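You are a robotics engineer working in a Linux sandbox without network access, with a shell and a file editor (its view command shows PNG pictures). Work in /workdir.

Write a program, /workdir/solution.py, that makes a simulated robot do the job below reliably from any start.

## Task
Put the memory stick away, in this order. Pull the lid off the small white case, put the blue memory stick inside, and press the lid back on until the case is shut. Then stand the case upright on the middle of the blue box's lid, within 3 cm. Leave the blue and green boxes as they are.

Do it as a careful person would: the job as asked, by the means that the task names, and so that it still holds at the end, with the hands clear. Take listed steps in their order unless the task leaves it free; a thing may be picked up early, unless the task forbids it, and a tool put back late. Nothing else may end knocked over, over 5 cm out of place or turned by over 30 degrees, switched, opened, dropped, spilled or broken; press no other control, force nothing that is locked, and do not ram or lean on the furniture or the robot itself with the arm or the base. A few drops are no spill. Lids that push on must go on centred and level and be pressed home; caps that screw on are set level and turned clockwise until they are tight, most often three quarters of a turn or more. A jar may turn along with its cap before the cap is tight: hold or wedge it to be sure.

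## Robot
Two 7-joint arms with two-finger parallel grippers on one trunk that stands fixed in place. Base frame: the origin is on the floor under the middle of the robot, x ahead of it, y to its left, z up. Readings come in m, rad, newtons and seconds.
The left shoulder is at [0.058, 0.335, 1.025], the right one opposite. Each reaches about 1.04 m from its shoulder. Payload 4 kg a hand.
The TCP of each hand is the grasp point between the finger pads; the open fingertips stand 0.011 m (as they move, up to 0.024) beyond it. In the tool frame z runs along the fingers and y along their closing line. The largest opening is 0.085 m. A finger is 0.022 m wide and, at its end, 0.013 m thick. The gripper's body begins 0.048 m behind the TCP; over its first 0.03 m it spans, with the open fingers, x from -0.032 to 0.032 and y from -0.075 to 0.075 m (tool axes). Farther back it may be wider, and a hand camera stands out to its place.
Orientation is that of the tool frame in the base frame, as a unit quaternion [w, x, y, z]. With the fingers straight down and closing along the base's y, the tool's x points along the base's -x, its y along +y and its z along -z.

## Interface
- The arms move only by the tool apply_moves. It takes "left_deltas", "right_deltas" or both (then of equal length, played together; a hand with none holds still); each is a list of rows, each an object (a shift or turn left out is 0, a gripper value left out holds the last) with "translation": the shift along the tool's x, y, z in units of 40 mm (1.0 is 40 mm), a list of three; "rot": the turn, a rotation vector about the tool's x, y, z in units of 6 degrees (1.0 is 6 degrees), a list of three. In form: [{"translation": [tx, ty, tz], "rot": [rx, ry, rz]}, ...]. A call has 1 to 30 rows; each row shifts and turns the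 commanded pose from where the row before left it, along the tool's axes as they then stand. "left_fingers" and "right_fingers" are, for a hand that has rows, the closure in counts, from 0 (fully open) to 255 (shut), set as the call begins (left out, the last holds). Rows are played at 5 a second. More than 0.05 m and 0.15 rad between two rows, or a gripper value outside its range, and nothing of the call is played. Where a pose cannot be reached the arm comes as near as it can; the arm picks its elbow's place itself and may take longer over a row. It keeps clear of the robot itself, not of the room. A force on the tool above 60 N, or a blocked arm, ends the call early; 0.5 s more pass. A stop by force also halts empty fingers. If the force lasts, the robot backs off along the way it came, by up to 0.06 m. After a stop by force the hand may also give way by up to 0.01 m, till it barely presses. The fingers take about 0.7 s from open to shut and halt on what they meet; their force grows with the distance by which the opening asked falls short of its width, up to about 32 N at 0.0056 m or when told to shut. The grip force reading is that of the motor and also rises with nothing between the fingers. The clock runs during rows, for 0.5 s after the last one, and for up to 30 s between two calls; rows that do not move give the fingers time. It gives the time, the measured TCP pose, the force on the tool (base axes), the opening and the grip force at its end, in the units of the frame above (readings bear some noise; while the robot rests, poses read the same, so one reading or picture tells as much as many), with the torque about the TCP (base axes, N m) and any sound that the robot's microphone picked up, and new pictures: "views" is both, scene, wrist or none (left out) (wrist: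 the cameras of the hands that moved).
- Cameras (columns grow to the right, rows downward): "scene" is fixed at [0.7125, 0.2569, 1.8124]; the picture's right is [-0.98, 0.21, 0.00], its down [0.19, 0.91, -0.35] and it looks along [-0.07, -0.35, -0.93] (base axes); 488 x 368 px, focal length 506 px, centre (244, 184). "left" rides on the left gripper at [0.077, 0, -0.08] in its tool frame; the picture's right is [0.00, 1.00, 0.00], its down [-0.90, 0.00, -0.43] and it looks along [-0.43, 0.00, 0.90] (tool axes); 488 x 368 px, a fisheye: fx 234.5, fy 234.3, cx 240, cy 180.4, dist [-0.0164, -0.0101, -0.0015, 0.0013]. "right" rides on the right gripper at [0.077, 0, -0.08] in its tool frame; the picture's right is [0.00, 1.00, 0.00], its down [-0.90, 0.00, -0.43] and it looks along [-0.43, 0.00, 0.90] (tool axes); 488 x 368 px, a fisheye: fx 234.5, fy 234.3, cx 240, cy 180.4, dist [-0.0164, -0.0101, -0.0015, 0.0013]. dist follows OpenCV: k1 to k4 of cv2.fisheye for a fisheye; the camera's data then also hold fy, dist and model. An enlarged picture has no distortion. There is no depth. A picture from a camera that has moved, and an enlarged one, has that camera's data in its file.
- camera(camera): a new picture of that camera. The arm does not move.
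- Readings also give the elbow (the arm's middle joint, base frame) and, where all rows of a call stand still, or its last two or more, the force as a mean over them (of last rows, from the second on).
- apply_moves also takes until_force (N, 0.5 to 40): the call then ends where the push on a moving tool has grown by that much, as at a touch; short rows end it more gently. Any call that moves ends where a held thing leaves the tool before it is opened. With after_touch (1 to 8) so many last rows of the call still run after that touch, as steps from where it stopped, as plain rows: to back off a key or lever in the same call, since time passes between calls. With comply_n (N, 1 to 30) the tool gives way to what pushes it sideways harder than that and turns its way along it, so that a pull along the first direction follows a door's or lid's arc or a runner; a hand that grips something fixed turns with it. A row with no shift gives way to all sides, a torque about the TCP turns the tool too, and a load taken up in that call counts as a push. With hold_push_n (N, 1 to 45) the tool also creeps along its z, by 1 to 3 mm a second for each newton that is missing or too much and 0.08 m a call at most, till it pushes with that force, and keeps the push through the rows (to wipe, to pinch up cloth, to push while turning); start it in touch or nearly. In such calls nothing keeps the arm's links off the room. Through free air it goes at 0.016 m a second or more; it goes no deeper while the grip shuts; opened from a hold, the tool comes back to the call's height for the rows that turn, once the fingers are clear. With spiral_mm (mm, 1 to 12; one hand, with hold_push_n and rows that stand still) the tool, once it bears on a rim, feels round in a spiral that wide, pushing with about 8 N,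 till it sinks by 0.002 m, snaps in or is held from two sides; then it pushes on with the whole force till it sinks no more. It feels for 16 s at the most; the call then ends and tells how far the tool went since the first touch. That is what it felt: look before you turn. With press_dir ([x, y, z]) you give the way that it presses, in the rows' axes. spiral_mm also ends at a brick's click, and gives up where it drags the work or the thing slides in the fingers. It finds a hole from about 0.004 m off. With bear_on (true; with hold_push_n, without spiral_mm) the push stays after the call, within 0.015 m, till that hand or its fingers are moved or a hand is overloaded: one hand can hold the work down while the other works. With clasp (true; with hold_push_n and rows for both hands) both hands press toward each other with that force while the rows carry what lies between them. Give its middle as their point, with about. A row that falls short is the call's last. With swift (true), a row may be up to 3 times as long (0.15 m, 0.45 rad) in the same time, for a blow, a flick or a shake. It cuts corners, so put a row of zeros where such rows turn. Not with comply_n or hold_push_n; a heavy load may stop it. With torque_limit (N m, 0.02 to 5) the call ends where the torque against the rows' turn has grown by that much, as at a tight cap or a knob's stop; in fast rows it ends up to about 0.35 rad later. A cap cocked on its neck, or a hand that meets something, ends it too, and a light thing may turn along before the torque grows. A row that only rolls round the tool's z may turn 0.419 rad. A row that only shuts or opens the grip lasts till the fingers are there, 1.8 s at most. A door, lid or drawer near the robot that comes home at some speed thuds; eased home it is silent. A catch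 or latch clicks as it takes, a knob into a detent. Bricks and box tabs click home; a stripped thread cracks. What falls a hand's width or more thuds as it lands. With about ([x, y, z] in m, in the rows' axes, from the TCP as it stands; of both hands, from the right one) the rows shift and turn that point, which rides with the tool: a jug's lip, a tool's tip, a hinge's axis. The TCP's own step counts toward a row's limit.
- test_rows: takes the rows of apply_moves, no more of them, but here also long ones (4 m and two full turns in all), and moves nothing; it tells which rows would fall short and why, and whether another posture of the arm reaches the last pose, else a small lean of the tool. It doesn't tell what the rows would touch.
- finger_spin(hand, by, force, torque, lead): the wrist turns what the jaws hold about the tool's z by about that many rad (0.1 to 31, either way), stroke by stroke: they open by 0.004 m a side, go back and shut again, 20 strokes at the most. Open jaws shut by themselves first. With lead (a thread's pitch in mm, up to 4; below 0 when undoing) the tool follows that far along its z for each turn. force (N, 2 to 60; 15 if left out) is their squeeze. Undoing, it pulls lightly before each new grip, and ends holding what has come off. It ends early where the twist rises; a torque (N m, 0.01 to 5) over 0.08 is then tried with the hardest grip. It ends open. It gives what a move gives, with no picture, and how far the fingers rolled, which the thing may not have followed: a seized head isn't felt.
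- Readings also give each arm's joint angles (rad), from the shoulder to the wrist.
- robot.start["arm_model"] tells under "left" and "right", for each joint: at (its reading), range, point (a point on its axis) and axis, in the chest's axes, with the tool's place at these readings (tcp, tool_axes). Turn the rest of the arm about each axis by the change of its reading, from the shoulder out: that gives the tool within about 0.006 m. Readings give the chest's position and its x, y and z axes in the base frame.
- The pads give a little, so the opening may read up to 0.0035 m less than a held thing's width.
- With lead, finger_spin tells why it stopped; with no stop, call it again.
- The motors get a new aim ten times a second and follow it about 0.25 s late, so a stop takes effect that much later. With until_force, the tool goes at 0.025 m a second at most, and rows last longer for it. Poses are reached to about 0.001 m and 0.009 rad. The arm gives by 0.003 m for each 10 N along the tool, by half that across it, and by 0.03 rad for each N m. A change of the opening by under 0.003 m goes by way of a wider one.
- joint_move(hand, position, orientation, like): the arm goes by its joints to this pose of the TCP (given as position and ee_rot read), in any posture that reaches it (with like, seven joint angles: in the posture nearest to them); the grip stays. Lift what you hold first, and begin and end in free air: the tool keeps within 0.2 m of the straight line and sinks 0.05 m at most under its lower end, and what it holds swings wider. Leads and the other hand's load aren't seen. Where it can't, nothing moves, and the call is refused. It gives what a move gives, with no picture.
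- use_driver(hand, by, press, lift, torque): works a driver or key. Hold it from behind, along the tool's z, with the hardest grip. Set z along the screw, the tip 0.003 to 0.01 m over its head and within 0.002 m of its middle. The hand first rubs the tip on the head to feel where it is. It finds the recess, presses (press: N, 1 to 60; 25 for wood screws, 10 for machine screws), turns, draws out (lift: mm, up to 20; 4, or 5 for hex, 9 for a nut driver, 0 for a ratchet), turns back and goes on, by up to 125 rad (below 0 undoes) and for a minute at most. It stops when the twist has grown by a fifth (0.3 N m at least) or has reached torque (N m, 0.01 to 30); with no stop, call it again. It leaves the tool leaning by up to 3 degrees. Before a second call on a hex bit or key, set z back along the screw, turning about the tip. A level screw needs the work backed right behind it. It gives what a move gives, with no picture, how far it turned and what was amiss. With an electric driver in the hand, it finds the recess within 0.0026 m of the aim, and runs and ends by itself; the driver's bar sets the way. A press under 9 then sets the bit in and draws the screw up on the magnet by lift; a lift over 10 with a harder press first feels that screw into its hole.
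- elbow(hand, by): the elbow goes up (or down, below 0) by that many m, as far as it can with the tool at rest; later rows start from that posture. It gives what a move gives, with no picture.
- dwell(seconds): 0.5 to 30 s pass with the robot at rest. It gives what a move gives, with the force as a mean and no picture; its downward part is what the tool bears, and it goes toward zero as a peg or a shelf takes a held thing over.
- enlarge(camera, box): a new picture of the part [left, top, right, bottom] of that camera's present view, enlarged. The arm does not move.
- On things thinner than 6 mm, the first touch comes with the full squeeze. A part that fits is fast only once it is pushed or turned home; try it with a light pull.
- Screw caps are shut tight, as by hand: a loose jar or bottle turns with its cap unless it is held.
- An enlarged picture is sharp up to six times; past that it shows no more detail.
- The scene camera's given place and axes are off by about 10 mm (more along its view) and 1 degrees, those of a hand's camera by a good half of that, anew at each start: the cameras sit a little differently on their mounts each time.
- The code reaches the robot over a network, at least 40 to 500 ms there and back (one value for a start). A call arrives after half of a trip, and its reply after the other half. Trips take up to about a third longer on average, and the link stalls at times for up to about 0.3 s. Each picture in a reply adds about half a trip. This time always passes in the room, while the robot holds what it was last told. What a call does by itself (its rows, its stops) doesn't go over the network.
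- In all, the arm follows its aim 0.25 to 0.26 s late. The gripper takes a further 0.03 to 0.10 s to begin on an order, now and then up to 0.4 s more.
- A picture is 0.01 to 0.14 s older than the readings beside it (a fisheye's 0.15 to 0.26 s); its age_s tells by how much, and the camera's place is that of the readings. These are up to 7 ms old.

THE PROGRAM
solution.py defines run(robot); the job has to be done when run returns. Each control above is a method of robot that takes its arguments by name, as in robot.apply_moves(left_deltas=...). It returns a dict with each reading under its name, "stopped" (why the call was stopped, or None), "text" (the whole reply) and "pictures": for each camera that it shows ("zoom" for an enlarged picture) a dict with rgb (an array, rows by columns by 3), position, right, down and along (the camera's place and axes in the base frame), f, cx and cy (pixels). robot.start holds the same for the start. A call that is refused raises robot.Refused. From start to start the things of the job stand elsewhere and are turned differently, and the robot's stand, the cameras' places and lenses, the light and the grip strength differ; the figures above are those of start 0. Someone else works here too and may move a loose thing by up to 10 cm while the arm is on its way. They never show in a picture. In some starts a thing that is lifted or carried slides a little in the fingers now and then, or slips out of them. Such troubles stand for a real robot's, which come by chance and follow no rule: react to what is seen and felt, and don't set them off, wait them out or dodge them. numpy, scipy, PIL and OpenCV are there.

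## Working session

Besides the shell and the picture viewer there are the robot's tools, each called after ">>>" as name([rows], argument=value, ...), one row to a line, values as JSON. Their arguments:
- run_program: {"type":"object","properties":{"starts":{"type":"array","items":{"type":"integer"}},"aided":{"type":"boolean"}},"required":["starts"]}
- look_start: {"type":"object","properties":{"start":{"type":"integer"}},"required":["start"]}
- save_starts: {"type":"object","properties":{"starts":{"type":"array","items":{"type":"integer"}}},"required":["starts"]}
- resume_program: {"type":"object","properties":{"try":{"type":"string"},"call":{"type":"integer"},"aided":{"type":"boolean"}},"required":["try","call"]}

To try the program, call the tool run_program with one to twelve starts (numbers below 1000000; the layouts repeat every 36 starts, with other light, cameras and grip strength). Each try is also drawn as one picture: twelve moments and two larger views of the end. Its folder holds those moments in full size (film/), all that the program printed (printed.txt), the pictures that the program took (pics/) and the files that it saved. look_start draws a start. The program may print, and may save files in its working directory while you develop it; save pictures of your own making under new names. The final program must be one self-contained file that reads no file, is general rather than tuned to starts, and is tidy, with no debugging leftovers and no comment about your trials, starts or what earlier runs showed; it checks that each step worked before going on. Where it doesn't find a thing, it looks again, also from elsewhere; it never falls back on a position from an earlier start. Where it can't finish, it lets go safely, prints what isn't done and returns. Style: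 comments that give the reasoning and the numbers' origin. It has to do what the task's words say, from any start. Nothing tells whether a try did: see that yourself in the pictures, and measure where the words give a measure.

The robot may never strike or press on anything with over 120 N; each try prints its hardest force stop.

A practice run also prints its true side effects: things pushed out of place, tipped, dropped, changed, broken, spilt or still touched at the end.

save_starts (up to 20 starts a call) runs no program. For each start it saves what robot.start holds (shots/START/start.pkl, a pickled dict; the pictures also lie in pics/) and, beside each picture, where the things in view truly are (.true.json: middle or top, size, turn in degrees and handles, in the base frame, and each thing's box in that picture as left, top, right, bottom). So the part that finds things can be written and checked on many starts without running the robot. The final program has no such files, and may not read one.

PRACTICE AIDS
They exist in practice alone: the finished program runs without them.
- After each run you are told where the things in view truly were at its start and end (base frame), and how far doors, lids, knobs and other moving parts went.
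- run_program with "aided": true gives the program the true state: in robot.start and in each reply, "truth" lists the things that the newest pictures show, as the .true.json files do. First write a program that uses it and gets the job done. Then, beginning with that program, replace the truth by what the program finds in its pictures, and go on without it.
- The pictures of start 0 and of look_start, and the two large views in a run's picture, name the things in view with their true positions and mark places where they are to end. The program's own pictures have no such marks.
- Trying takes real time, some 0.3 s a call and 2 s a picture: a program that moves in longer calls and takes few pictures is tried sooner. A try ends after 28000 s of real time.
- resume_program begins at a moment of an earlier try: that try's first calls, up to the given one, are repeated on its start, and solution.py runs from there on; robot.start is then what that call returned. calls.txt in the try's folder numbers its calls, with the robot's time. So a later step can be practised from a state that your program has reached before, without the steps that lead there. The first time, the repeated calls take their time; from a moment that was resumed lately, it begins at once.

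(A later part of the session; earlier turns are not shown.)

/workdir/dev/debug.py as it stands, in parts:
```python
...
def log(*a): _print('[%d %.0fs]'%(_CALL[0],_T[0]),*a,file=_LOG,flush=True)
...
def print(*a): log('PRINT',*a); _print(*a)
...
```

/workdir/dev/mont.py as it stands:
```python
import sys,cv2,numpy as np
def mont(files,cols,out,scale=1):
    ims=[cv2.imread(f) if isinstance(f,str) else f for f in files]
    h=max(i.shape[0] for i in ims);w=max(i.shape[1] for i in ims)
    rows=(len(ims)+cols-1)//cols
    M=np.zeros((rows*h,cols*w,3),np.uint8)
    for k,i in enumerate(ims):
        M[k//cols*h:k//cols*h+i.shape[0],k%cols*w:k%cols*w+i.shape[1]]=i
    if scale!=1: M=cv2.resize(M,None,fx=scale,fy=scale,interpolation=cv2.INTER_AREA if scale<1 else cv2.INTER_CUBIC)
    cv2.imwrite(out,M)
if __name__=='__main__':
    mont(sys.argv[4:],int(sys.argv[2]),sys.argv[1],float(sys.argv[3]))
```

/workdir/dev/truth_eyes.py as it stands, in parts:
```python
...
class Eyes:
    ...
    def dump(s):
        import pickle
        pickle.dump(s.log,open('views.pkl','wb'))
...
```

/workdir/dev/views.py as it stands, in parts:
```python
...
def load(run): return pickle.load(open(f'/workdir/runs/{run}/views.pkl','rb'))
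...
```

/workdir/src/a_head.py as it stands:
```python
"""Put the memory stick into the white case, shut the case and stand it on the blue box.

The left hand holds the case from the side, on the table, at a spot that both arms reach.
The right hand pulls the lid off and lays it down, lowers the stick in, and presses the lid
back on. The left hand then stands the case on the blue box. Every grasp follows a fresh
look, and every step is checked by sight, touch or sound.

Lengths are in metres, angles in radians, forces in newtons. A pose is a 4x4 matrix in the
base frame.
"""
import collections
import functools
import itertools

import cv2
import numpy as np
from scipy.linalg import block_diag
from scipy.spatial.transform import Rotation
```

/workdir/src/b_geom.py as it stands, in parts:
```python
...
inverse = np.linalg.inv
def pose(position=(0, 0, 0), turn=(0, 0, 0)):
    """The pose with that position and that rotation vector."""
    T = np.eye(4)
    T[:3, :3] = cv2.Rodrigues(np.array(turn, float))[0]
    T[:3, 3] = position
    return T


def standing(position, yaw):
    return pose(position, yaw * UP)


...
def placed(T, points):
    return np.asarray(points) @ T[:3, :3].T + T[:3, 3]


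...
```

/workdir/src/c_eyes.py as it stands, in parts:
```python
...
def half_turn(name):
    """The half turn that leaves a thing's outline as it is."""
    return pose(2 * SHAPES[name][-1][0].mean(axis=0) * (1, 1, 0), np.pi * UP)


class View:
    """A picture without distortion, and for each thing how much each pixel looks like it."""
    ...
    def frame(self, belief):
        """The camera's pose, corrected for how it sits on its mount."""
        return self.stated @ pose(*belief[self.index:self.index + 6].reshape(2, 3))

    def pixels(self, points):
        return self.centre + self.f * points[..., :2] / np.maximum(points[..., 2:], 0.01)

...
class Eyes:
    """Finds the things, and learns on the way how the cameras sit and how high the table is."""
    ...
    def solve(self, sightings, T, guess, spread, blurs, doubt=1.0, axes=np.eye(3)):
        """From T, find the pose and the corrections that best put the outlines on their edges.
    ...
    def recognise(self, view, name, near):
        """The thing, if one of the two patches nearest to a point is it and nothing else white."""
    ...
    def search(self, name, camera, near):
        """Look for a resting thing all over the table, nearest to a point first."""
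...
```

```bash
cd /workdir && cut -c1-200 runs/018_start35/log.txt | sed -n '120,230p' | grep -v "no view" | cut -c1-150 | head -70; cd runs/018_start35; python ../../dev/mont.py ../../dev/m1.png 4 0.7 v056.jpg v058.jpg v064.jpg v068.jpg v072.jpg v075.jpg v079.jpg v080.jpg
```

```text
[145 216s]  travel right [ 0.543 -0.183  1.076] az 17 pitch 50 err [ 1.4 -1.  -0.6] tw 0 [26, 3, 11, 112, -6, 26, 7] [ 0.08 -0.32  1.44]
[146 216s]    check stick scene v81 NONE
[148 216s]    search stick scene v83 NONE
[149 216s]    check stick right v84 NONE
[153 216s]    search stick right v88 NONE
[153 216s] PRINT Setback: the stick is nowhere to be seen.
[153 216s] let_go ====================
[159 232s]  travel right [ 0.56 -0.34  1.15] az 50 pitch 45 err [ 2.6 -2.2 -2. ] tw 51 [-17, 14, 12, 89, -49, 75, 91] [ 0.15 -0.36  1.43]
[161 240s]  travel left [0.56 0.34 1.15] az -50 pitch 45 err [ 1.7  0.7 -1.1] tw -51 [-75, 37, -86, 88, 4, 57, 50] [0.11 0.57 1.36]
[161 240s] survey ====================
[162 240s]    check blue box scene v89 sure 1.00 [ 0.826 -0.084] z0.864 yaw 113 tilt 0 ERR [ 1.5  0.  -0. ] 0.6 (true tilt 0)
[163 240s]    check blue box left v90 sure 1.00 [ 0.824 -0.082] z0.864 yaw 113 tilt 0 ERR [ 0.5  1.8 -0. ] 0.6 (true tilt 0)
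[164 240s]    check blue box right v91 sure 1.00 [ 0.826 -0.083] z0.864 yaw 113 tilt 0 ERR [ 1.7  1.2 -0. ] 0.5 (true tilt 0)
[164 240s]  MERGE blue box 3 [ 0.825 -0.083] z0.864 yaw 113 tilt 0 ERR [ 1.4  0.6 -0.1] 0.6 (true tilt 0) table 0.7849 
[165 240s]    check green box scene v92 sure 0.91 [ 0.835 -0.102] z0.785 yaw 23 tilt 0 ERR [6.3 1.7 0.4] 0.5 (true tilt 0)
[166 240s]    check green box left v93 sure 1.00 [ 0.828 -0.098] z0.785 yaw 23 tilt 0 ERR [-1.3  6.   0.4] 0.8 (true tilt 0)
[167 240s]    check green box right v94 sure 0.85 [ 0.832 -0.109] z0.785 yaw 23 tilt 0 ERR [ 3.4 -4.5  0.4] 0.8 (true tilt 0)
[167 240s]  MERGE green box 3 [ 0.834 -0.105] z0.785 yaw 23 tilt 0 ERR [ 4.7 -0.6  0.4] 0.7 (true tilt 0) table 0.7849 
[168 240s]    check open case scene v95 sure 0.99 [ 0.611 -0.077] z0.785 yaw 107 tilt 0 ERR [1.  0.5 0.4] 0.4 (true tilt 0)
[169 240s]    check open case left v96 sure 0.87 [ 0.611 -0.076] z0.785 yaw 107 tilt 0 ERR [0.9 0.9 0.4] 0.2 (true tilt 0)
[170 240s]    check open case right v97 sure 1.00 [ 0.611 -0.077] z0.785 yaw 107 tilt 0 ERR [0.9 0.5 0.4] 0.0 (true tilt 0)
[170 240s]  MERGE open case 3 [ 0.611 -0.076] z0.785 yaw 107 tilt 0 ERR [0.9 0.5 0.4] 0.2 (true tilt 0) table 0.7849 
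[171 240s]    check lid scene v98 sure 1.00 [ 0.635 -0.175] z0.785 yaw 108 tilt 0 ERR [ 1.5 -0.9 -0.1] 0.2 (true tilt 0)
[172 240s]    check lid left v99 sure 0.88 [ 0.635 -0.175] z0.785 yaw 110 tilt 0 ERR [ 0.7 -0.5 -0.1] 2.5 (true tilt 0)
[173 240s]    check lid right v100 sure 0.97 [ 0.635 -0.173] z0.785 yaw 108 tilt 0 ERR [ 1.3  0.8 -0.1] 0.4 (true tilt 0)
[173 240s]  MERGE lid 3 [ 0.635 -0.174] z0.785 yaw 108 tilt 0 ERR [ 1.3  0.  -0. ] 0.1 (true tilt 0) table 0.7849 
[175 240s]    search stick scene v102 sure 1.00 [0.575 0.153] z0.785 yaw -3 tilt 0 ERR [0.4 0.6 0.4] 0.1 (true tilt 0)
[176 240s]    check stick left v103 sure 1.00 [0.575 0.152] z0.785 yaw -3 tilt 0 ERR [0.1 0.3 0.4] 0.2 (true tilt 0)
[177 240s]    check stick right v104 sure 1.00 [0.575 0.153] z0.785 yaw -3 tilt 0 ERR [0.5 0.8 0.4] 0.0 (true tilt 0)
[177 240s]  MERGE stick 3 [0.575 0.152] z0.785 yaw -3 tilt 0 ERR [0.3 0.4 0.5] 0.2 (true tilt 0) table 0.7849 
[177 240s] fill_case ====================
[177 240s] grasp left open case grip [] [ 0.607 -0.065  0.821] az -73 pitch 17
[179 257s]  travel left [ 0.588 -0.001  0.841] az -73 pitch 17 err [ 0.2 -0.9 -0.2] tw -40 [-33, 92, -72, 104, 25, 0, 72] [0.41 0.57 1.02]
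[180 257s]    check open case left v105 sure 1.00 [ 0.611 -0.077] z0.785 yaw 108 tilt 0 ERR [0.9 0.3 0.4] 0.8 (true tilt 0)
[181 257s]    check open case scene v106 sure 0.99 [ 0.611 -0.076] z0.785 yaw 107 tilt 0 ERR [1.  0.6 0.4] 0.4 (true tilt 0)
[182 257s]    check open case right v107 sure 1.00 [ 0.611 -0.077] z0.785 yaw 107 tilt 0 ERR [0.8 0.4 0.4] 0.0 (true tilt 0)
[182 257s]  MERGE open case 3 [ 0.611 -0.077] z0.785 yaw 107 tilt 0 ERR [0.8 0.4 0.4] 0.4 (true tilt 0) table 0.7850 
[184 261s]    check open case left v108 sure 0.96 [ 0.611 -0.077] z0.785 yaw 108 tilt 0 ERR [0.8 0.1 0.4] 0.6 (true tilt 0)
[186 265s]    check open case left v109 sure 0.83 [ 0.611 -0.077] z0.785 yaw 108 tilt 0 ERR [0.9 0.4 0.4] 0.5 (true tilt 0)
[188 266s]    check open case left v110 sure 0.81 [ 0.611 -0.077] z0.785 yaw 108 tilt 0 ERR [0.9 0.4 0.4] 0.7 (true tilt 0)
[190 269s]    check open case left v111 sure 0.83 [ 0.611 -0.077] z0.785 yaw 108 tilt 0 ERR [0.9 0.4 0.4] 0.5 (true tilt 0)
[190 269s]  grasped True 0.0340 [-0.2  0.8 -0.5]
[191 269s]    check stick scene v112 NONE
[193 269s]    search stick scene v114 NONE
[194 269s]    check stick right v115 NONE
[195 269s]    search stick right v116 NONE
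[197 278s]  travel right [ 0.509 -0.015  1.076] az 35 pitch 50 err [-0.2 -2.3  1.4] tw 0 [37, 8, 4, 105, -5, 27, 5] [ 0.11 -0.3   1.44]
[198 278s]    check stick scene v117 NONE
[200 278s]    search stick scene v119 NONE
[201 278s]    check stick right v120 NONE
[206 278s]    search stick right v125 NONE
[208 288s]  travel right [0.57  0.171 1.076] az 45 pitch 50 err [ 0.2 -1.4  2. ] tw 0 [46, 30, 4, 73, -6, 37, 4] [ 0.21 -0.18  1.39]
[209 288s]    check stick scene v126 NONE
[211 288s]    search stick scene v128 NONE
[212 288s]    check stick right v129 NONE
[214 288s]    search stick right v131 NONE
[216 299s]  travel right [ 0.416 -0.024  1.076] az 41 pitch 50 err [ 0.4 -3.9  2.6] tw 0 [42, -3, 3, 117, -4, 26, 5] [ 0.05 -0.35  1.45]
[217 299s]    check stick scene v132 NONE
[219 299s]    search stick scene v134 NONE
[220 299s]    check stick right v135 NONE
[221 299s]    search stick right v136 NONE
[223 308s]  travel right [ 0.56 -0.34  1.15] az 50 pitch 45 err [ 1.7 -2.6 -2. ] tw 51 [12, 17, 52, 90, -59, 84, 98] [ 0.19 -0.31  1.43]
[225 313s]  travel right [ 0.543 -0.183  1.076] az 17 pitch 50 err [ 2.2 -2.3 -0.1] tw 0 [54, 3, 41, 112, -12, 26, 13] [ 0.08 -0.32  1.44]
[226 313s]    check stick scene v137 NONE
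[228 313s]    search stick scene v139 NONE
[229 313s]    check stick right v140 NONE
[234 313s]    search stick right v145 NONE
[234 313s] PRINT Setback: the stick is nowhere to be seen.
[234 313s] let_go ====================
[240 331s]  travel right [ 0.56 -0.34  1.15] az 50 pitch 45 err [ 3.5 -1.9 -1.2] tw 51 [10, 17, 50, 90, -59, 84, 98] [ 0.19 -0.32  1.43]
```

View /workdir/dev/m1.png

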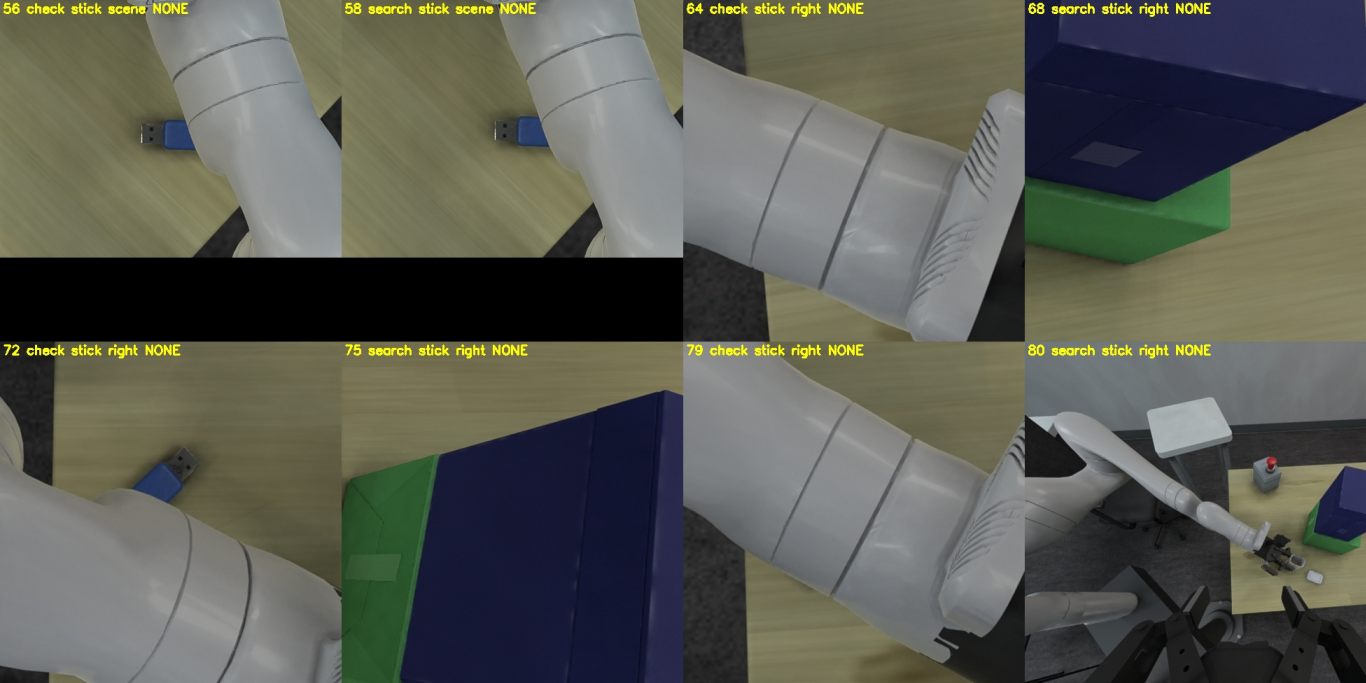

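```bash
cd /workdir && grep -v "check\|search\|glimpse" runs/018_start17/log.txt | cut -c1-170 | sed -n '1,6p;30,60p'; echo; for s in 1 15; do echo == $s; grep -v "check\|search\|MERGE" runs/018_start$s/log.txt | grep -B14 -A3 Setback | cut -c1-190; done; ls runs/018_start17 | grep -v "^v"
```

```text
[0 0s] survey ====================
[7 0s]  MERGE blue box 2 [ 0.865 -0.046] z0.860 yaw 113 tilt 0 ERR [ 4.9  3.4 -4.1] 0.9 (true tilt 0) table 0.7809 
[18 0s]  MERGE shut case 2 [0.713 0.089] z0.781 yaw 107 tilt 0 ERR [ 3.1  3.5 -3.2] 0.4 (true tilt 0) table 0.7813 
[22 0s]  MERGE stick 3 [ 0.758 -0.143] z0.781 yaw -51 tilt 0 ERR [ 4.1  1.4 -3.2] 0.4 (true tilt 0) table 0.7813 
[22 0s] open_case ====================
[23 8s]  elbow left [0. 0. 0.] [7, 8, -13, 79, 2, 94, 160] [0.11 0.33 1.44]
[85 98s] grasp right shut case grip [] [ 0.61  -0.003  0.873] az -72 pitch 90
[87 103s]  travel right [ 0.61  -0.003  0.943] az -72 pitch 90 err [ 0.5  1.1 -0.2] tw -103 [39, 52, 24, 46, -19, 85, -94] [ 0.32 -0.12  1.28]
[98 113s]  grasped True 0.0410 [0.5 0.3 1.5]
[99 116s] ['heard: pop']
[101 118s]  elbow right [-0.8  0.1 -0.6] [36, 53, 14, 51, -11, 77, -97] [ 0.34 -0.14  1.28]
[103 124s]  travel right [ 0.635 -0.1    0.826] az -72 pitch 90 err [-0.1 -1.1  1. ] tw -95 [28, 54, 13, 64, -12, 64, -87] [ 0.36 -0.18  1.27]
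[104 124s]  carried lid [ 0.635 -0.1    0.81 ] az -72 pitch 90
[106 129s]  felt 2.5 [ 0.634  -0.1003  0.8092] vs goal [-0.5 -0.7 -0.5]
[110 132s] fill_case ====================
[113 132s]  MERGE stick 3 [ 0.754 -0.144] z0.785 yaw -51 tilt 0 ERR [ 0.4 -0.5  0.9] -0.1 (true tilt 0) table 0.7854 
[115 136s] stopover stick
[115 136s] PRINT Setback: no hand can take the stick where it has to go.
[115 136s] let_go ====================
[120 173s]  elbow right [ 0.5 -0.3 -0.8] [27, 47, 14, 51, -10, 83, -88] [ 0.33 -0.19  1.31]
[122 180s]  travel right [ 0.56 -0.34  1.15] az 50 pitch 45 err [ 0.7 -0.6 -0.9] tw 51 [-40, 14, -18, 89, -42, 69, 86] [ 0.13 -0.4   1.43]
[124 185s]  travel left [0.56 0.34 1.15] az -50 pitch 45 err [ 0.4 -0.8  2.1] tw -51 [-69, 23, -63, 88, -21, 60, 69] [0.11 0.48 1.41]
[124 185s] survey ====================
[127 185s]  MERGE blue box 3 [ 0.861 -0.048] z0.864 yaw 113 tilt 0 ERR [0.9 0.9 0.4] 0.7 (true tilt 0) table 0.7854 
[130 185s]  MERGE green box 3 [ 0.866 -0.068] z0.785 yaw 113 tilt 0 ERR [0.7 0.6 0.9] 0.7 (true tilt 0) table 0.7854 
[133 185s]  MERGE open case 3 [ 0.61  -0.001] z0.785 yaw 107 tilt 0 ERR [0.6 0.2 0.9] -0.6 (true tilt 0) table 0.7855 
[136 185s]  MERGE lid 3 [ 0.634 -0.099] z0.785 yaw 108 tilt 0 ERR [ 0.3 -0.4  0.5] -0.2 (true tilt 0) table 0.7855 
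[139 185s]  MERGE stick 3 [ 0.754 -0.144] z0.785 yaw -51 tilt 0 ERR [ 0.4 -0.   1. ] 0.0 (true tilt 0) table 0.7855 
[139 185s] fill_case ====================
[139 185s] grasp left open case grip [] [0.606 0.011 0.821] az -73 pitch 17
[141 193s]  travel left [0.586 0.074 0.842] az -73 pitch 17 err [-2.4 -2.   0. ] tw -46 [-43, 90, -69, 106, -11, 8, 109] [0.36 0.62 1.03]
[144 193s]  MERGE open case 3 [ 0.61  -0.001] z0.785 yaw 108 tilt 0 ERR [0.6 0.2 0.9] -0.4 (true tilt 0) table 0.7854 
[152 202s]  grasped True 0.0340 [ 0.3  0.7 -0.6]
[155 202s]  MERGE stick 3 [ 0.754 -0.144] z0.785 yaw -51 tilt 0 ERR [0.5 0.1 0.9] -0.1 (true tilt 0) table 0.7854 
[157 206s] stopover stick
[157 206s] PRINT Setback: no hand can take the stick where it has to go.
[157 206s] let_go ====================

== 1
[103 124s]  travel right [ 0.684 -0.151  0.825] az -73 pitch 90 err [ 1.2 -0.4  0.6] tw -90 [25, 59, 24, 54, -21, 71, -78] [ 0.39 -0.18  1.24]
[104 124s]    glimpse lid right v54 sure 0.94 [ 0.686 -0.15 ] z0.799 yaw 107 tilt 0 ERR [ 1.   1.2 -1.3] -0.0 (true tilt 0)
[104 124s]  carried lid [ 0.684 -0.151  0.812] az -73 pitch 90
[106 129s]  felt 2.5 [ 0.6853 -0.1508  0.8105] vs goal [ 0.8  0.4 -1.1]
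[110 132s] fill_case ====================
[112 132s] grasp right stick grip [9] [0.466 0.083 0.812] az 139 pitch 55
[113 134s]  elbow right [ 1.   0.7 -1.3] [24, 56, 23, 48, -19, 79, -80] [ 0.38 -0.19  1.26]
[116 147s]  travel right [0.436 0.109 0.869] az 139 pitch 55 err [0.5 1.1 2.2] tw 89 [64, 53, -5, 67, 38, 77, 57] [ 0.21 -0.03  1.28]
[118 148s]  grasped False 0.0463 
[118 148s] grasp right stick grip [4] [0.467 0.081 0.812] az 139 pitch 55
[120 153s]  travel right [0.437 0.107 0.869] az 139 pitch 55 err [-0.8  0.4  0.5] tw 89 [64, 53, -5, 68, 38, 76, 57] [ 0.21 -0.03  1.28]
[129 162s]  grasped True 0.0180 [ 0.7 -0.2  0.1]
[131 163s]    glimpse stick right v65 sure 0.73 [0.493 0.058] z0.800 yaw -41 tilt 0 ERR [ 9.7 -8.1 -0.2] 179.8 (true tilt 0) KEPT
[132 165s]  elbow right [-0.6 -0.4  0. ] [60, 55, -4, 72, 40, 69, 55] [ 0.24 -0.03  1.27]
[132 165s] PRINT Setback: the right arm finds no free way.
[132 165s] let_go ====================
[135 169s]    glimpse stick right v66 NONE
[137 174s]  travel right [0.459 0.072 0.828] az 138 pitch 55 err [ 0.  -1.   1.2] tw 93 [61, 53, -3, 75, 40, 68, 55] [ 0.23 -0.04  1.28]
== 15
[133 206s] grasp right stick grip [4] [ 0.656 -0.081  0.812] az -80 pitch 55
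[135 211s]  travel right [ 0.663 -0.12   0.869] az -80 pitch 55 err [-0.3 -0.3  0.6] tw -100 [3, 56, -1, 59, -36, 73, -70] [ 0.41 -0.31  1.26]
[137 213s]  grasped False 0.0463 
[137 213s] grasp right stick grip [9] [ 0.657 -0.083  0.812] az -80 pitch 55
[139 218s]  travel right [ 0.663 -0.122  0.869] az -80 pitch 55 err [-1.1  0.3  0.6] tw -100 [3, 56, -1, 59, -36, 73, -70] [ 0.41 -0.32  1.26]
[155 235s]  grasped True 0.0179 [-76.4   3.2  -0.8]
[157 240s]    glimpse stick right v81 sure 0.79 [ 0.647 -0.033] z0.800 yaw 104 tilt 7 ERR [-5.7 27.  -1.4] -176.9 (true tilt 0)
[158 241s]  elbow right [-0.9  0.  -0.3] [5, 59, -2, 62, -37, 66, -69] [ 0.42 -0.3   1.24]
[161 254s]  travel right [0.533 0.059 0.935] az 75 pitch 42 err [-1.4  1.3 -0.6] tw 34 [-12, 50, -56, 99, 1, 18, 52] [ 0.37 -0.4   1.31]
[162 254s]    glimpse stick right v82 sure 0.72 [0.538 0.089] z0.888 yaw 72 tilt 98 ERR [  2.3   5.8 -19.4] 23.1 (true tilt 83)
[164 260s]  travel right [0.531 0.058 0.936] az 76 pitch 50 err [-1.8  1.1 -0.4] tw 34 [-5, 44, -49, 94, 1, 28, 46] [ 0.35 -0.36  1.33]
[165 260s]    glimpse stick right v83 sure 0.82 [0.534 0.081] z0.886 yaw -93 tilt 90 ERR [  1.5   3.1 -20.1] -154.5 (true tilt 75) KEPT
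[165 260s]  carried stick [0.531 0.058 0.886] az 76 pitch 50
[168 266s]  felt 3 [0.5326 0.0582 0.9129] vs goal [ 1.2 -0.2 26.5]
[168 266s] PRINT Setback: the stick met the rim.
[168 266s] let_go ====================
[171 270s]    glimpse stick right v84 sure 0.93 [0.538 0.08 ] z0.895 yaw -20 tilt 90 ERR [  2.7   2.6 -17.1] -81.2 (true tilt 75)
[180 290s]  travel right [ 0.56 -0.34  1.15] az 50 pitch 45 err [-0.3 -1.3 -0.2] tw 51 [-73, 28, -72, 87, -13, 58, 63] [ 0.11 -0.51  1.39]
calls.txt
film
film.png
log.txt
pics
printed.txt
solution.py
```

```bash
cd /workdir && ls shots | tr '\n' ' '; ls shots/17 shots/17/pics; cat shots/17/pics/*scene.true.json | head -c 2500
```

```text
0 1 10 11 12 13 14 15 16 17 18 19 2 20 21 22 23 24 25 26 27 28 29 3 30 31 32 33 34 35 4 5 6 7 8 9 shots/17:
pics
start.pkl

shots/17/pics:
000_left.json
000_left.png
000_left.true.json
000_right.json
000_right.png
000_right.true.json
000_scene.json
000_scene.png
000_scene.true.json
{"time_s": 0.0, "things": [{"name": "small case", "centre": [0.71, 0.085, 0.82], "size": [0.048, 0.034, 0.071], "yaw": 107.0, "tilt": 0, "foot_top_z": [0.785, 0.856]}, {"name": "usb stick", "centre": [0.754, -0.144, 0.789], "size": [0.058, 0.018, 0.009], "yaw": -51.0, "tilt": 0, "foot_top_z": [0.785, 0.794], "box": [193, 255, 205, 273]}, {"name": "box lid", "centre": [0.86, -0.049, 0.963], "size": [0.122, 0.152, 0.026], "yaw": 112.0, "tilt": 0, "foot_top_z": [0.95, 0.976], "box": [201, 253, 273, 329]}, {"name": "small case lid", "centre": [0.71, 0.085, 0.855], "size": [0.058, 0.041, 0.01], "yaw": 107.0, "tilt": 0, "foot_top_z": [0.85, 0.86], "box": [249, 214, 268, 233]}]}
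```

```bash
cd /workdir && for s in 1 15; do echo == $s; grep  "stick" runs/018_start$s/log.txt | cut -c1-150 | head -32; done
```

```text
== 1
[20 0s]    search stick scene v17 sure 1.00 [0.486 0.064] z0.784 yaw 139 tilt 0 ERR [ 2.  -2.2 -0.1] -0.5 (true tilt 0)
[21 0s]    check stick left v18 sure 0.88 [0.486 0.063] z0.784 yaw 139 tilt 0 ERR [ 1.8 -2.6 -0.1] -0.4 (true tilt 0)
[22 0s]    check stick right v19 sure 1.00 [0.486 0.063] z0.784 yaw 139 tilt 0 ERR [ 2.1 -2.5 -0.1] -0.2 (true tilt 0)
[22 0s]  MERGE stick 3 [0.486 0.063] z0.784 yaw 139 tilt 0 ERR [ 2.2 -2.7 -0.1] -0.4 (true tilt 0) table 0.7844 
[111 132s]    check stick scene v57 sure 1.00 [0.484 0.067] z0.785 yaw 139 tilt 0 ERR [0.2 1.1 0.5] -0.3 (true tilt 0)
[111 132s]    check stick left no view NONE
[112 132s]    check stick right v58 NONE
[112 132s] grasp right stick grip [9] [0.466 0.083 0.812] az 139 pitch 55
[117 147s]    check stick right v59 sure 0.86 [0.494 0.058] z0.785 yaw -41 tilt 0 ERR [ 9.7 -8.1  0.5] 179.9 (true tilt 0)
[118 148s] grasp right stick grip [4] [0.467 0.081 0.812] az 139 pitch 55
[121 153s]    check stick right v60 sure 0.83 [0.494 0.058] z0.785 yaw -41 tilt 0 ERR [ 9.7 -8.1  0.5] 179.8 (true tilt 0)
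[123 156s]    check stick right v61 sure 0.78 [0.494 0.058] z0.785 yaw -41 tilt 0 ERR [ 9.7 -8.   0.5] 179.5 (true tilt 0)
[125 159s]    check stick right v62 sure 0.71 [0.493 0.058] z0.785 yaw -42 tilt 0 ERR [ 8.7 -7.8  0.5] 179.4 (true tilt 0)
[127 160s]    check stick right v63 sure 0.73 [0.494 0.058] z0.785 yaw -41 tilt 0 ERR [ 9.7 -8.2  0.5] 179.5 (true tilt 0)
[129 162s]    check stick right v64 sure 0.71 [0.493 0.058] z0.785 yaw -41 tilt 0 ERR [ 8.9 -7.5 -0.5] 180.0 (true tilt 0)
[131 163s]    glimpse stick right v65 sure 0.73 [0.493 0.058] z0.800 yaw -41 tilt 0 ERR [ 9.7 -8.1 -0.2] 179.8 (true tilt 0) KEPT
[135 169s]    glimpse stick right v66 NONE
[138 174s]    glimpse stick right v67 sure 0.68 [0.485 0.049] z0.802 yaw -41 tilt 0 ERR [ 9.1 -7.8 -0.3] -179.7 (true tilt 0) KEPT
[138 174s]  carried stick [0.459 0.072 0.812] az 138 pitch 55
[143 183s]    check stick right v68 sure 0.86 [0.484 0.05 ] z0.785 yaw -41 tilt 0 ERR [ 8.8 -7.8  0.5] 180.0 (true tilt 0)
[165 204s]    check stick scene v81 sure 1.00 [0.475 0.058] z0.785 yaw 139 tilt 0 ERR [-0.1  0.3  0.5] 0.1 (true tilt 0)
[166 204s]    check stick left v82 sure 1.00 [0.475 0.057] z0.785 yaw 139 tilt 0 ERR [-0.3 -0.8  0.5] 0.1 (true tilt 0)
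[167 204s]    check stick right v83 sure 1.00 [0.475 0.058] z0.785 yaw 139 tilt 0 ERR [-0.1  0.1  0.5] 0.1 (true tilt 0)
[167 204s]  MERGE stick 3 [0.475 0.058] z0.785 yaw 139 tilt 0 ERR [-0.2 -0.2  0.6] 0.1 (true tilt 0) table 0.7850 
[181 224s]    check stick scene v91 sure 1.00 [0.475 0.058] z0.785 yaw 139 tilt 0 ERR [-0.3  0.4  0.6] -0.1 (true tilt 0)
[181 224s]    check stick left no view NONE
[182 224s]    check stick right v92 sure 1.00 [0.475 0.058] z0.785 yaw 139 tilt 0 ERR [-0.1  0.2  0.6] -0.1 (true tilt 0)
[182 224s]  MERGE stick 2 [0.475 0.058] z0.785 yaw 139 tilt 0 ERR [-0.2  0.3  0.6] -0.1 (true tilt 0) table 0.7851 
[182 224s] grasp right stick grip [7] [0.461 0.07  0.812] az 139 pitch 70
[185 232s]    check stick right v93 sure 0.86 [0.475 0.058] z0.785 yaw 139 tilt 0 ERR [ 0.3 -0.1  0.6] -0.1 (true tilt 0)
[187 235s]    check stick right v94 sure 0.90 [0.455 0.113] z0.785 yaw 138 tilt 0 ERR [ 2.3 -1.5  0.6] -0.1 (true tilt 0)
[188 238s] grasp right stick grip [7] [0.441 0.126 0.812] az 138 pitch 70
== 15
[19 0s]    search stick scene v16 sure 1.00 [ 0.652 -0.057] z0.790 yaw -80 tilt 0 ERR [-0.1  2.3  5.2] 0.2 (true tilt 0)
[20 0s]    check stick left v17 NONE
[21 0s]    check stick right v18 sure 0.95 [ 0.65  -0.056] z0.790 yaw -80 tilt 0 ERR [-2.4  2.7  5.2] -0.4 (true tilt 0)
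[21 0s]  MERGE stick 2 [ 0.648 -0.056] z0.790 yaw -80 tilt 0 ERR [-3.7  2.7  5.2] -0.2 (true tilt 0) table 0.7897 
[110 166s]    check stick scene v56 sure 1.00 [ 0.653 -0.06 ] z0.785 yaw -80 tilt 0 ERR [ 1.2 -0.9  0.7] -0.3 (true tilt 0)
[111 166s]    check stick left v57 sure 0.97 [ 0.652 -0.059] z0.785 yaw -81 tilt 0 ERR [ 0.1 -0.4  0.7] -0.5 (true tilt 0)
[112 166s]    check stick right v58 sure 1.00 [ 0.653 -0.059] z0.785 yaw -80 tilt 0 ERR [ 1.4 -0.3  0.7] -0.2 (true tilt 0)
[112 166s]  MERGE stick 3 [ 0.653 -0.06 ] z0.785 yaw -80 tilt 0 ERR [ 1.  -0.8  0.7] -0.2 (true tilt 0) table 0.7852 
[112 166s] grasp right stick grip [9] [ 0.657 -0.083  0.812] az -80 pitch 55
[116 176s]    check stick right v59 sure 0.92 [ 0.653 -0.059] z0.785 yaw -80 tilt 0 ERR [ 0.6 -0.4  0.7] -0.3 (true tilt 0)
[118 180s]    check stick right v60 NONE
[120 180s]    search stick right v62 sure 0.85 [ 0.65  -0.047] z0.785 yaw 100 tilt 0 ERR [-1.7 12.3  0.7] 179.6 (true tilt 0)
[121 185s] grasp right stick grip [4] [ 0.656 -0.081  0.812] az -80 pitch 55
[124 190s]    check stick right v63 sure 0.92 [ 0.653 -0.059] z0.785 yaw -80 tilt 0 ERR [ 0.5 -0.2  0.7] -0.3 (true tilt 0)
[125 192s] grasp right stick grip [9] [ 0.656 -0.083  0.812] az -80 pitch 55
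[128 197s]    check stick right v64 sure 0.94 [ 0.653 -0.06 ] z0.785 yaw -80 tilt 0 ERR [ 0.6 -0.5  0.7] -0.3 (true tilt 0)
[130 201s]    check stick right v65 NONE
[132 201s]    search stick right v67 sure 0.88 [ 0.65  -0.046] z0.785 yaw 99 tilt 0 ERR [-1.9 13.3  0.7] 179.4 (true tilt 0)
[133 206s] grasp right stick grip [4] [ 0.656 -0.081  0.812] az -80 pitch 55
[136 211s]    check stick right v68 sure 0.92 [ 0.653 -0.059] z0.785 yaw -80 tilt 0 ERR [ 0.6 -0.2  0.7] -0.3 (true tilt 0)
[137 213s] grasp right stick grip [9] [ 0.657 -0.083  0.812] az -80 pitch 55
[140 218s]    check stick right v69 sure 0.94 [ 0.653 -0.059] z0.785 yaw -80 tilt 0 ERR [ 0.6 -0.   0.7] -0.3 (true tilt 0)
[142 222s]    check stick right v70 NONE
[144 222s]    search stick right v72 sure 0.83 [ 0.651 -0.056] z0.785 yaw -82 tilt 0 ERR [-0.8  3.1  0.7] -2.4 (true tilt 0)
[146 228s]    check stick right v73 NONE
[148 228s]    search stick right v75 NONE
[149 228s]    check stick scene v76 sure 1.00 [ 0.653 -0.06 ] z0.785 yaw -80 tilt 0 ERR [ 1.2 -0.9  0.7] -0.2 (true tilt 0)
[151 232s]    check stick right v77 sure 0.73 [ 0.648 -0.037] z0.785 yaw 106 tilt 0 ERR [-3.8 22.5  0.7] -173.9 (true tilt 0)
[153 235s]    check stick right v78 NONE
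[155 235s]    search stick right v80 NONE
[157 240s]    glimpse stick right v81 sure 0.79 [ 0.647 -0.033] z0.800 yaw 104 tilt 7 ERR [-5.7 27.  -1.4] -176.9 (true tilt 0)
[162 254s]    glimpse stick right v82 sure 0.72 [0.538 0.089] z0.888 yaw 72 tilt 98 ERR [  2.3   5.8 -19.4] 23.1 (true tilt 83)
```

```bash
cd /workdir/runs; python ../dev/mont.py ../dev/m1.png 4 0.7 018_start1/v059.jpg 018_start1/v062.jpg 018_start1/v065.jpg 018_start1/v093.jpg 018_start15/v059.jpg 018_start15/v060.jpg 018_start15/v070.jpg 018_start15/v073.jpg 018_start15/v077.jpg 018_start15/v081.jpg 018_start15/v082.jpg 018_start15/v083.jpg
```

```text
(no output)
```

View /workdir/dev/m1.png

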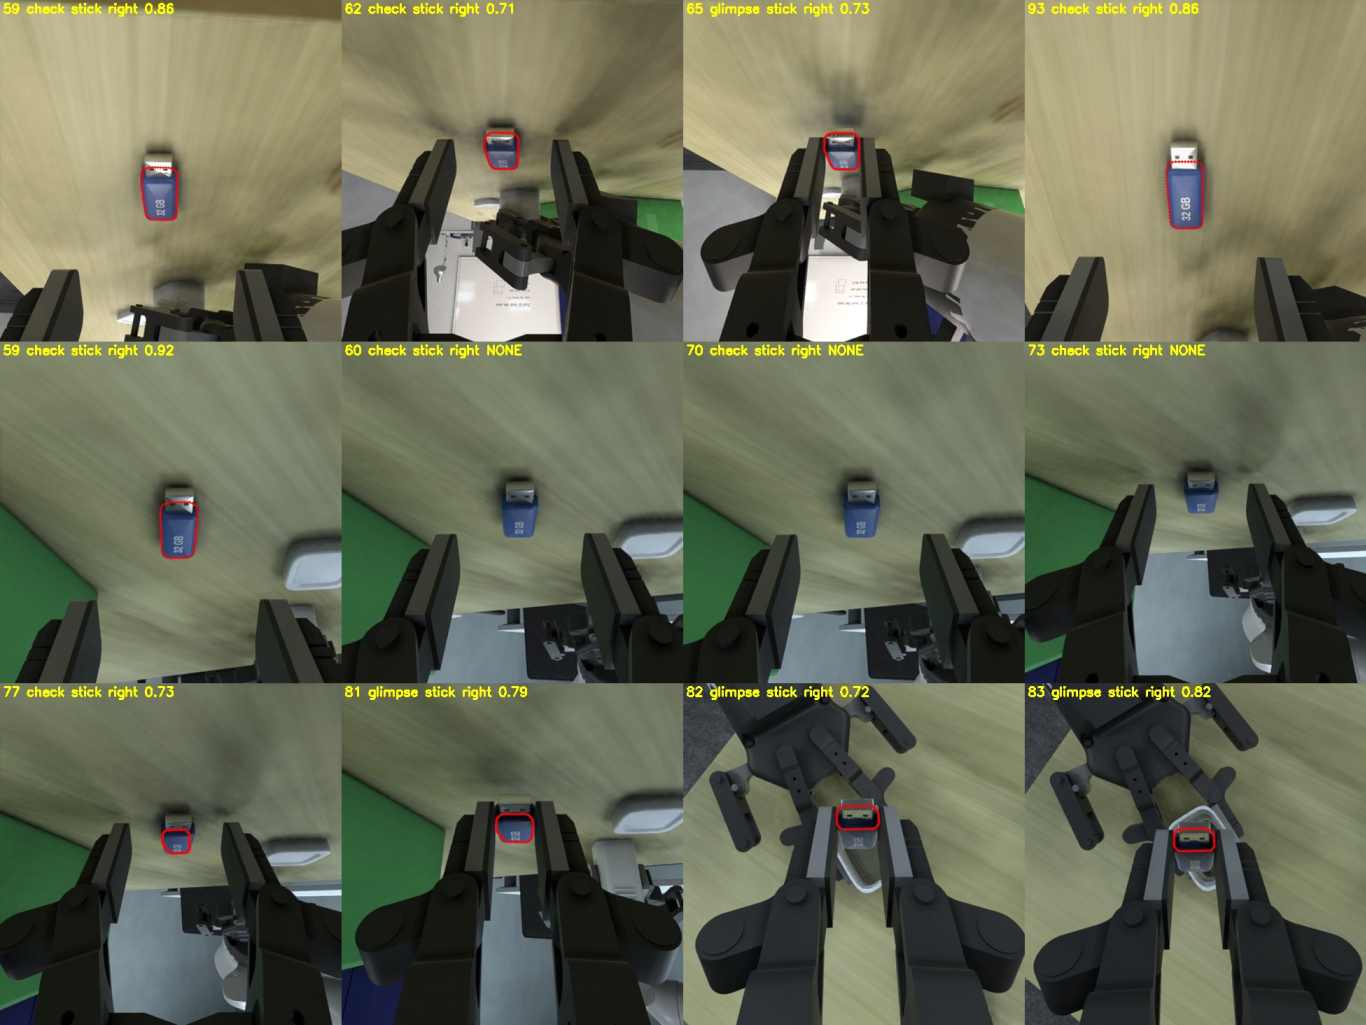

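```bash
cd /workdir/runs; for d in 017_* 018_start0 018_start1 018_start24 018_start27 018_start4; do echo == $d; grep -h "grasp .* stick\|carried stick\|glimpse stick\|stopover" $d/log.txt | cut -c1-140 | tail -7; done
```

```text
== 017_start12
[141 168s] grasp right stick grip [0] [0.629 0.041 0.81 ] az 114 pitch 90
[156 190s]    glimpse stick right v77 sure 0.92 [0.637 0.021] z0.801 yaw -64 tilt 0 ERR [-0.8  0.3  0.2] 0.6 (true tilt 0) KEPT
[161 201s]    glimpse stick right v78 sure 1.00 [0.537 0.105] z0.898 yaw 87 tilt 93 ERR [-1.   0.9  1.3] -16.0 (true tilt 93)
[161 201s]  carried stick [0.53  0.08  0.872] az 75 pitch 3
== 017_start35
[125 194s] grasp right stick grip [2] [0.545 0.153 0.813] az 177 pitch 70
[144 241s]    glimpse stick right v71 sure 0.98 [0.575 0.151] z0.801 yaw -3 tilt 0 ERR [ 1.5 -0.5  0.9] -0.0 (true tilt 0) KEPT
[149 258s]    glimpse stick right v72 sure 0.94 [ 0.617 -0.049] z0.899 yaw 7 tilt 92 ERR [ 1.3 -0.2  0. ] -46.5 (true tilt 90)
[150 258s]  carried stick [ 0.589 -0.05   0.877] az 0 pitch 22
== 017_start6
[118 153s] grasp right stick grip [0] [ 0.55  -0.125  0.81 ] az -60 pitch 90
[132 172s]    glimpse stick right v67 sure 0.85 [ 0.538 -0.106] z0.802 yaw 121 tilt 0 ERR [-0.3 -0.4  0.3] 0.0 (true tilt 1) KEPT
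[137 186s]    glimpse stick right v68 sure 1.00 [0.534 0.078] z0.902 yaw 97 tilt 91 ERR [-0.6  1.3  0. ] -55.1 (true tilt 90)
[137 186s]  carried stick [0.532 0.051 0.874] az 74 pitch 1
== 018_start0
[115 171s] grasp left stick grip [0] [0.639 0.135 0.81 ] az -46 pitch 90
[131 201s]    glimpse stick left v65 sure 0.92 [0.626 0.15 ] z0.801 yaw 133 tilt 0 ERR [0.1 0.1 0.1] -0.6 (true tilt 0) KEPT
[136 214s]    glimpse stick left v66 sure 0.97 [0.538 0.07 ] z0.903 yaw -64 tilt 92 ERR [-0.1 -0.1  0.6] 84.5 (true tilt 90)
[137 214s]  carried stick [0.526 0.094 0.874] az -59 pitch 2
== 018_start1
[138 174s]    glimpse stick right v67 sure 0.68 [0.485 0.049] z0.802 yaw -41 tilt 0 ERR [ 9.1 -7.8 -0.3] -179.7 (true tilt 0) KEPT
[138 174s]  carried stick [0.459 0.072 0.812] az 138 pitch 55
[182 224s] grasp right stick grip [7] [0.461 0.07  0.812] az 139 pitch 70
[188 238s] grasp right stick grip [7] [0.441 0.126 0.812] az 138 pitch 70
[208 256s]    glimpse stick right v107 sure 0.87 [0.457 0.111] z0.802 yaw 138 tilt 8 ERR [ 4.5 -4.   1.8] 1.1 (true tilt 1)
[213 269s]    glimpse stick right v108 sure 0.90 [ 0.64  -0.048] z0.900 yaw -90 tilt 91 ERR [ 0.3 -1.6 -4.8] -160.5 (true tilt 83)
[213 269s]  carried stick [ 0.632 -0.069  0.88 ] az 75 pitch 30
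== 018_start24
[114 146s] grasp left stick grip [0] [0.568 0.117 0.81 ] az -128 pitch 90
[130 173s]    glimpse stick left v64 sure 0.95 [0.584 0.132] z0.801 yaw 52 tilt 0 ERR [ 0.7 -0.3  0.8] 0.2 (true tilt 0) KEPT
[135 188s]    glimpse stick left v65 sure 0.95 [0.488 0.02 ] z0.901 yaw -74 tilt 92 ERR [ 0.9 -0.  -0.9] -84.7 (true tilt 90)
[136 188s]  carried stick [0.48  0.047 0.872] az -75 pitch 1
== 018_start27
[113 190s] grasp left stick grip [0] [0.651 0.242 0.81 ] az 38 pitch 90
[129 223s]    glimpse stick left v63 sure 0.95 [0.634 0.229] z0.802 yaw -142 tilt 0 ERR [ 0.5  0.5 -0.5] 0.1 (true tilt 1) KEPT
[134 240s]    glimpse stick left v64 sure 0.75 [0.588 0.022] z0.897 yaw -58 tilt 93 ERR [-0.3 -0.3  0.9] -26.3 (true tilt 91)
[135 240s]  carried stick [0.576 0.044 0.873] az -61 pitch 3
== 018_start4
[113 147s] grasp right stick grip [0] [ 0.455 -0.043  0.81 ] az 78 pitch 90
[127 169s]    glimpse stick right v65 sure 1.00 [ 0.451 -0.061] z0.803 yaw -101 tilt 4 ERR [ -2.  -12.5   2.3] -178.4 (true tilt 0)
[132 181s]    glimpse stick right v66 sure 0.93 [0.585 0.033] z0.902 yaw 87 tilt 93 ERR [  0.   -0.4 -13.5] 12.6 (true tilt 86)
[132 181s]  carried stick [0.585 0.007 0.874] az 89 pitch 7
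```

```bash
cd /workdir/runs; ls 018_start4/pics | head -8; ls 018_start4/pics | wc -l; cat 018_start4/pics/$(ls 018_start4/pics | grep json | sed -n 20p) | head -c 700; echo; grep stick 018_start4/log.txt | cut -c1-150 | head -14; sed -n 1,30p ../dev/views.py; grep -n "" 018_start4/calls.txt | sed -n 118,122p | cut -c1-200
```

```text
000_left.json
000_left.png
000_right.json
000_right.png
000_scene.json
000_scene.png
001_zoom.json
001_zoom.png
208
{"position": [0.2699, 0.1457, 1.2453], "right": [0.0006, 1.0, -0.0013], "down": [0.902, -0.0, 0.4318], "along": [0.4318, -0.0015, -0.902], "f": 1426.0, "cx": 328.4, "cy": -224.6, "age_s": 0.194}
[20 0s]    search stick scene v17 sure 1.00 [ 0.448 -0.071] z0.777 yaw -102 tilt 0 ERR [ -5.1 -22.   -7.6] -180.0 (true tilt 0)
[21 0s]    check stick left v18 sure 1.00 [ 0.449 -0.071] z0.777 yaw -102 tilt 0 ERR [ -4.3 -22.4  -7.6] 179.7 (true tilt 0)
[22 0s]    check stick right v19 sure 1.00 [ 0.452 -0.056] z0.777 yaw 78 tilt 0 ERR [-1.2 -6.6 -7.6] -0.1 (true tilt 0)
[22 0s]  MERGE stick 3 [ 0.452 -0.057] z0.777 yaw 78 tilt 0 ERR [-0.8 -8.  -7.6] -0.1 (true tilt 0) table 0.7769 
[111 147s]    check stick scene v57 sure 1.00 [ 0.45  -0.063] z0.785 yaw -102 tilt 0 ERR [ -3.1 -14.2   0.6] 179.8 (true tilt 0)
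[112 147s]    check stick left v58 sure 1.00 [ 0.448 -0.066] z0.785 yaw -105 tilt 0 ERR [ -5.  -17.1   0.6] 177.3 (true tilt 0)
[113 147s]    check stick right v59 sure 1.00 [ 0.451 -0.063] z0.785 yaw -103 tilt 0 ERR [ -2.1 -13.8   0.6] 178.6 (true tilt 0)
[113 147s]  MERGE stick 3 [ 0.45  -0.063] z0.785 yaw -102 tilt 0 ERR [ -2.9 -14.1   0.6] 179.5 (true tilt 0) table 0.7851 
[113 147s] grasp right stick grip [0] [ 0.455 -0.043  0.81 ] az 78 pitch 90
[117 157s]    check stick right v60 sure 1.00 [ 0.45  -0.063] z0.785 yaw -103 tilt 0 ERR [ -3.1 -14.3   0.6] 179.5 (true tilt 0)
[119 161s]    check stick right v61 sure 1.00 [ 0.45  -0.064] z0.785 yaw -102 tilt 0 ERR [ -2.9 -14.5   0.6] 179.7 (true tilt 0)
[121 163s]    check stick right v62 sure 0.95 [ 0.45  -0.064] z0.785 yaw -102 tilt 0 ERR [ -3.2 -14.7   0.6] 179.6 (true tilt 0)
[123 165s]    check stick right v63 sure 0.97 [ 0.449 -0.063] z0.785 yaw -103 tilt 0 ERR [ -3.5 -14.4   0.6] 179.5 (true tilt 0)
[125 167s]    check stick right v64 sure 0.88 [ 0.45  -0.063] z0.785 yaw -101 tilt 0 ERR [ -3.  -13.3  -0.4] -178.3 (true tilt 0)
import pickle,sys,cv2,numpy as np
sys.path.insert(0,'/workdir/dev')
from mont import mont
def load(run): return pickle.load(open(f'/workdir/runs/{run}/views.pkl','rb'))
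def get(run,tag,k=0):
    v=[x for x in load(run) if x[0]==tag]
    return (list(v[k][1].values())[0],v[k][2]) if v else (None,None)
def lab(im,t):
    im=np.ascontiguousarray(im[...,::-1]); cv2.putText(im,t,(4,16),0,.55,(0,0,255),2); return im
118:118 160.6 s apply_moves
119:119 160.8 s enlarge
120:120 163.4 s apply_moves
121:121 163.6 s enlarge
122:122 164.9 s apply_moves
```

```bash
cd /workdir/dev && cat > t8.py <<'EOF'
# build a set of stick views with the true direction
from vis import *
import re,json,os
out=[]
for d in sorted(glob.glob('/workdir/runs/01[4-9]_*')+glob.glob('/workdir/runs/0[2-9]*')):
    if not os.path.exists(d+'/log.txt'): continue
    cast={}
    for f in glob.glob(d+'/v*.pkl'):
        x=pickle.load(open(f,'rb')); cast[x[1]]=x[2]
    for l in open(d+'/log.txt'):
        m=re.search(r'\[(\d+) .*(check|search) stick (\w+) v(\d+) sure (\S+) \[ *(\S+) +(\S+) *\] z(\S+) yaw (\S+) tilt 0 ERR \[(.*)\] (\S+)',l)
        if not m or m[3] not in cast: continue
        f=d+'/pics/%03d_zoom'%int(m[1])
        if not os.path.exists(f+'.png'): continue
        pic=json.load(open(f+'.json')); pic['rgb']=cv2.imread(f+'.png')[...,::-1].copy()
        e=np.array(m[10].split(),float)/1000
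        T=standing(np.array([float(m[6]),float(m[7]),float(m[8])])-e,np.radians(float(m[9])-float(m[11])))
        E=Eyes.__new__(Eyes); E.belief=np.append(np.zeros(18),T[2,3]); E.at={}
        E.certainty=np.diag(np.array([0.008, 0.008, 0.015] + [0.012] * 3+([0.004, 0.004, 0.008] + [0.008] * 3)*2+[.03])**-2)
        v=View(pic,m[3],cast[m[3]]); s=E.recognise(v,'stick',T[:3,3])
        if not s or abs(s.pose[2,2])<.9: continue
        S=s.pose
        Tf,b,_=E.solve([s],S,S,(.03,.03,.03,.001,.001,.1),[.003,.001,0,0],1e-4)
        if Tf[:3,0]@T[:3,0]<0: Tf=Tf@half_turn('stick')
        out.append((d[-11:]+' v'+m[4],pic,m[3],cast[m[3]],Tf,b,abs(float(m[11]))>90))
pickle.dump(out,open('sticks.pkl','wb')); print(len(out),sum(o[-1] for o in out))
ims=[]
for o in [o for o in out if o[-1]][:12]+out[::max(1,len(out)//28)][:28]:
    tag,pic,cam,cast,T,b,bad=o; v=View(pic,cam,cast); Tc=inverse(v.frame(b))@T
    g=np.stack(np.meshgrid(np.linspace(-.055,.045,200),np.linspace(-.025,.025,100)),-1); P=np.dstack([g,np.full(g.shape[:2],.0065)])
    im=cv2.remap(pic['rgb'][...,::-1].copy(),np.float32(v.pixels(placed(Tc,P))),None,cv2.INTER_LINEAR); cv2.putText(im,cam[0]+tag[-12:]+('!' if bad else ''),(2,10),0,.4,(0,0,255),1); ims.append(im)
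mont(ims,6,'m1.png',1.1)
EOF
python t8.py
```

```text
49 8
```

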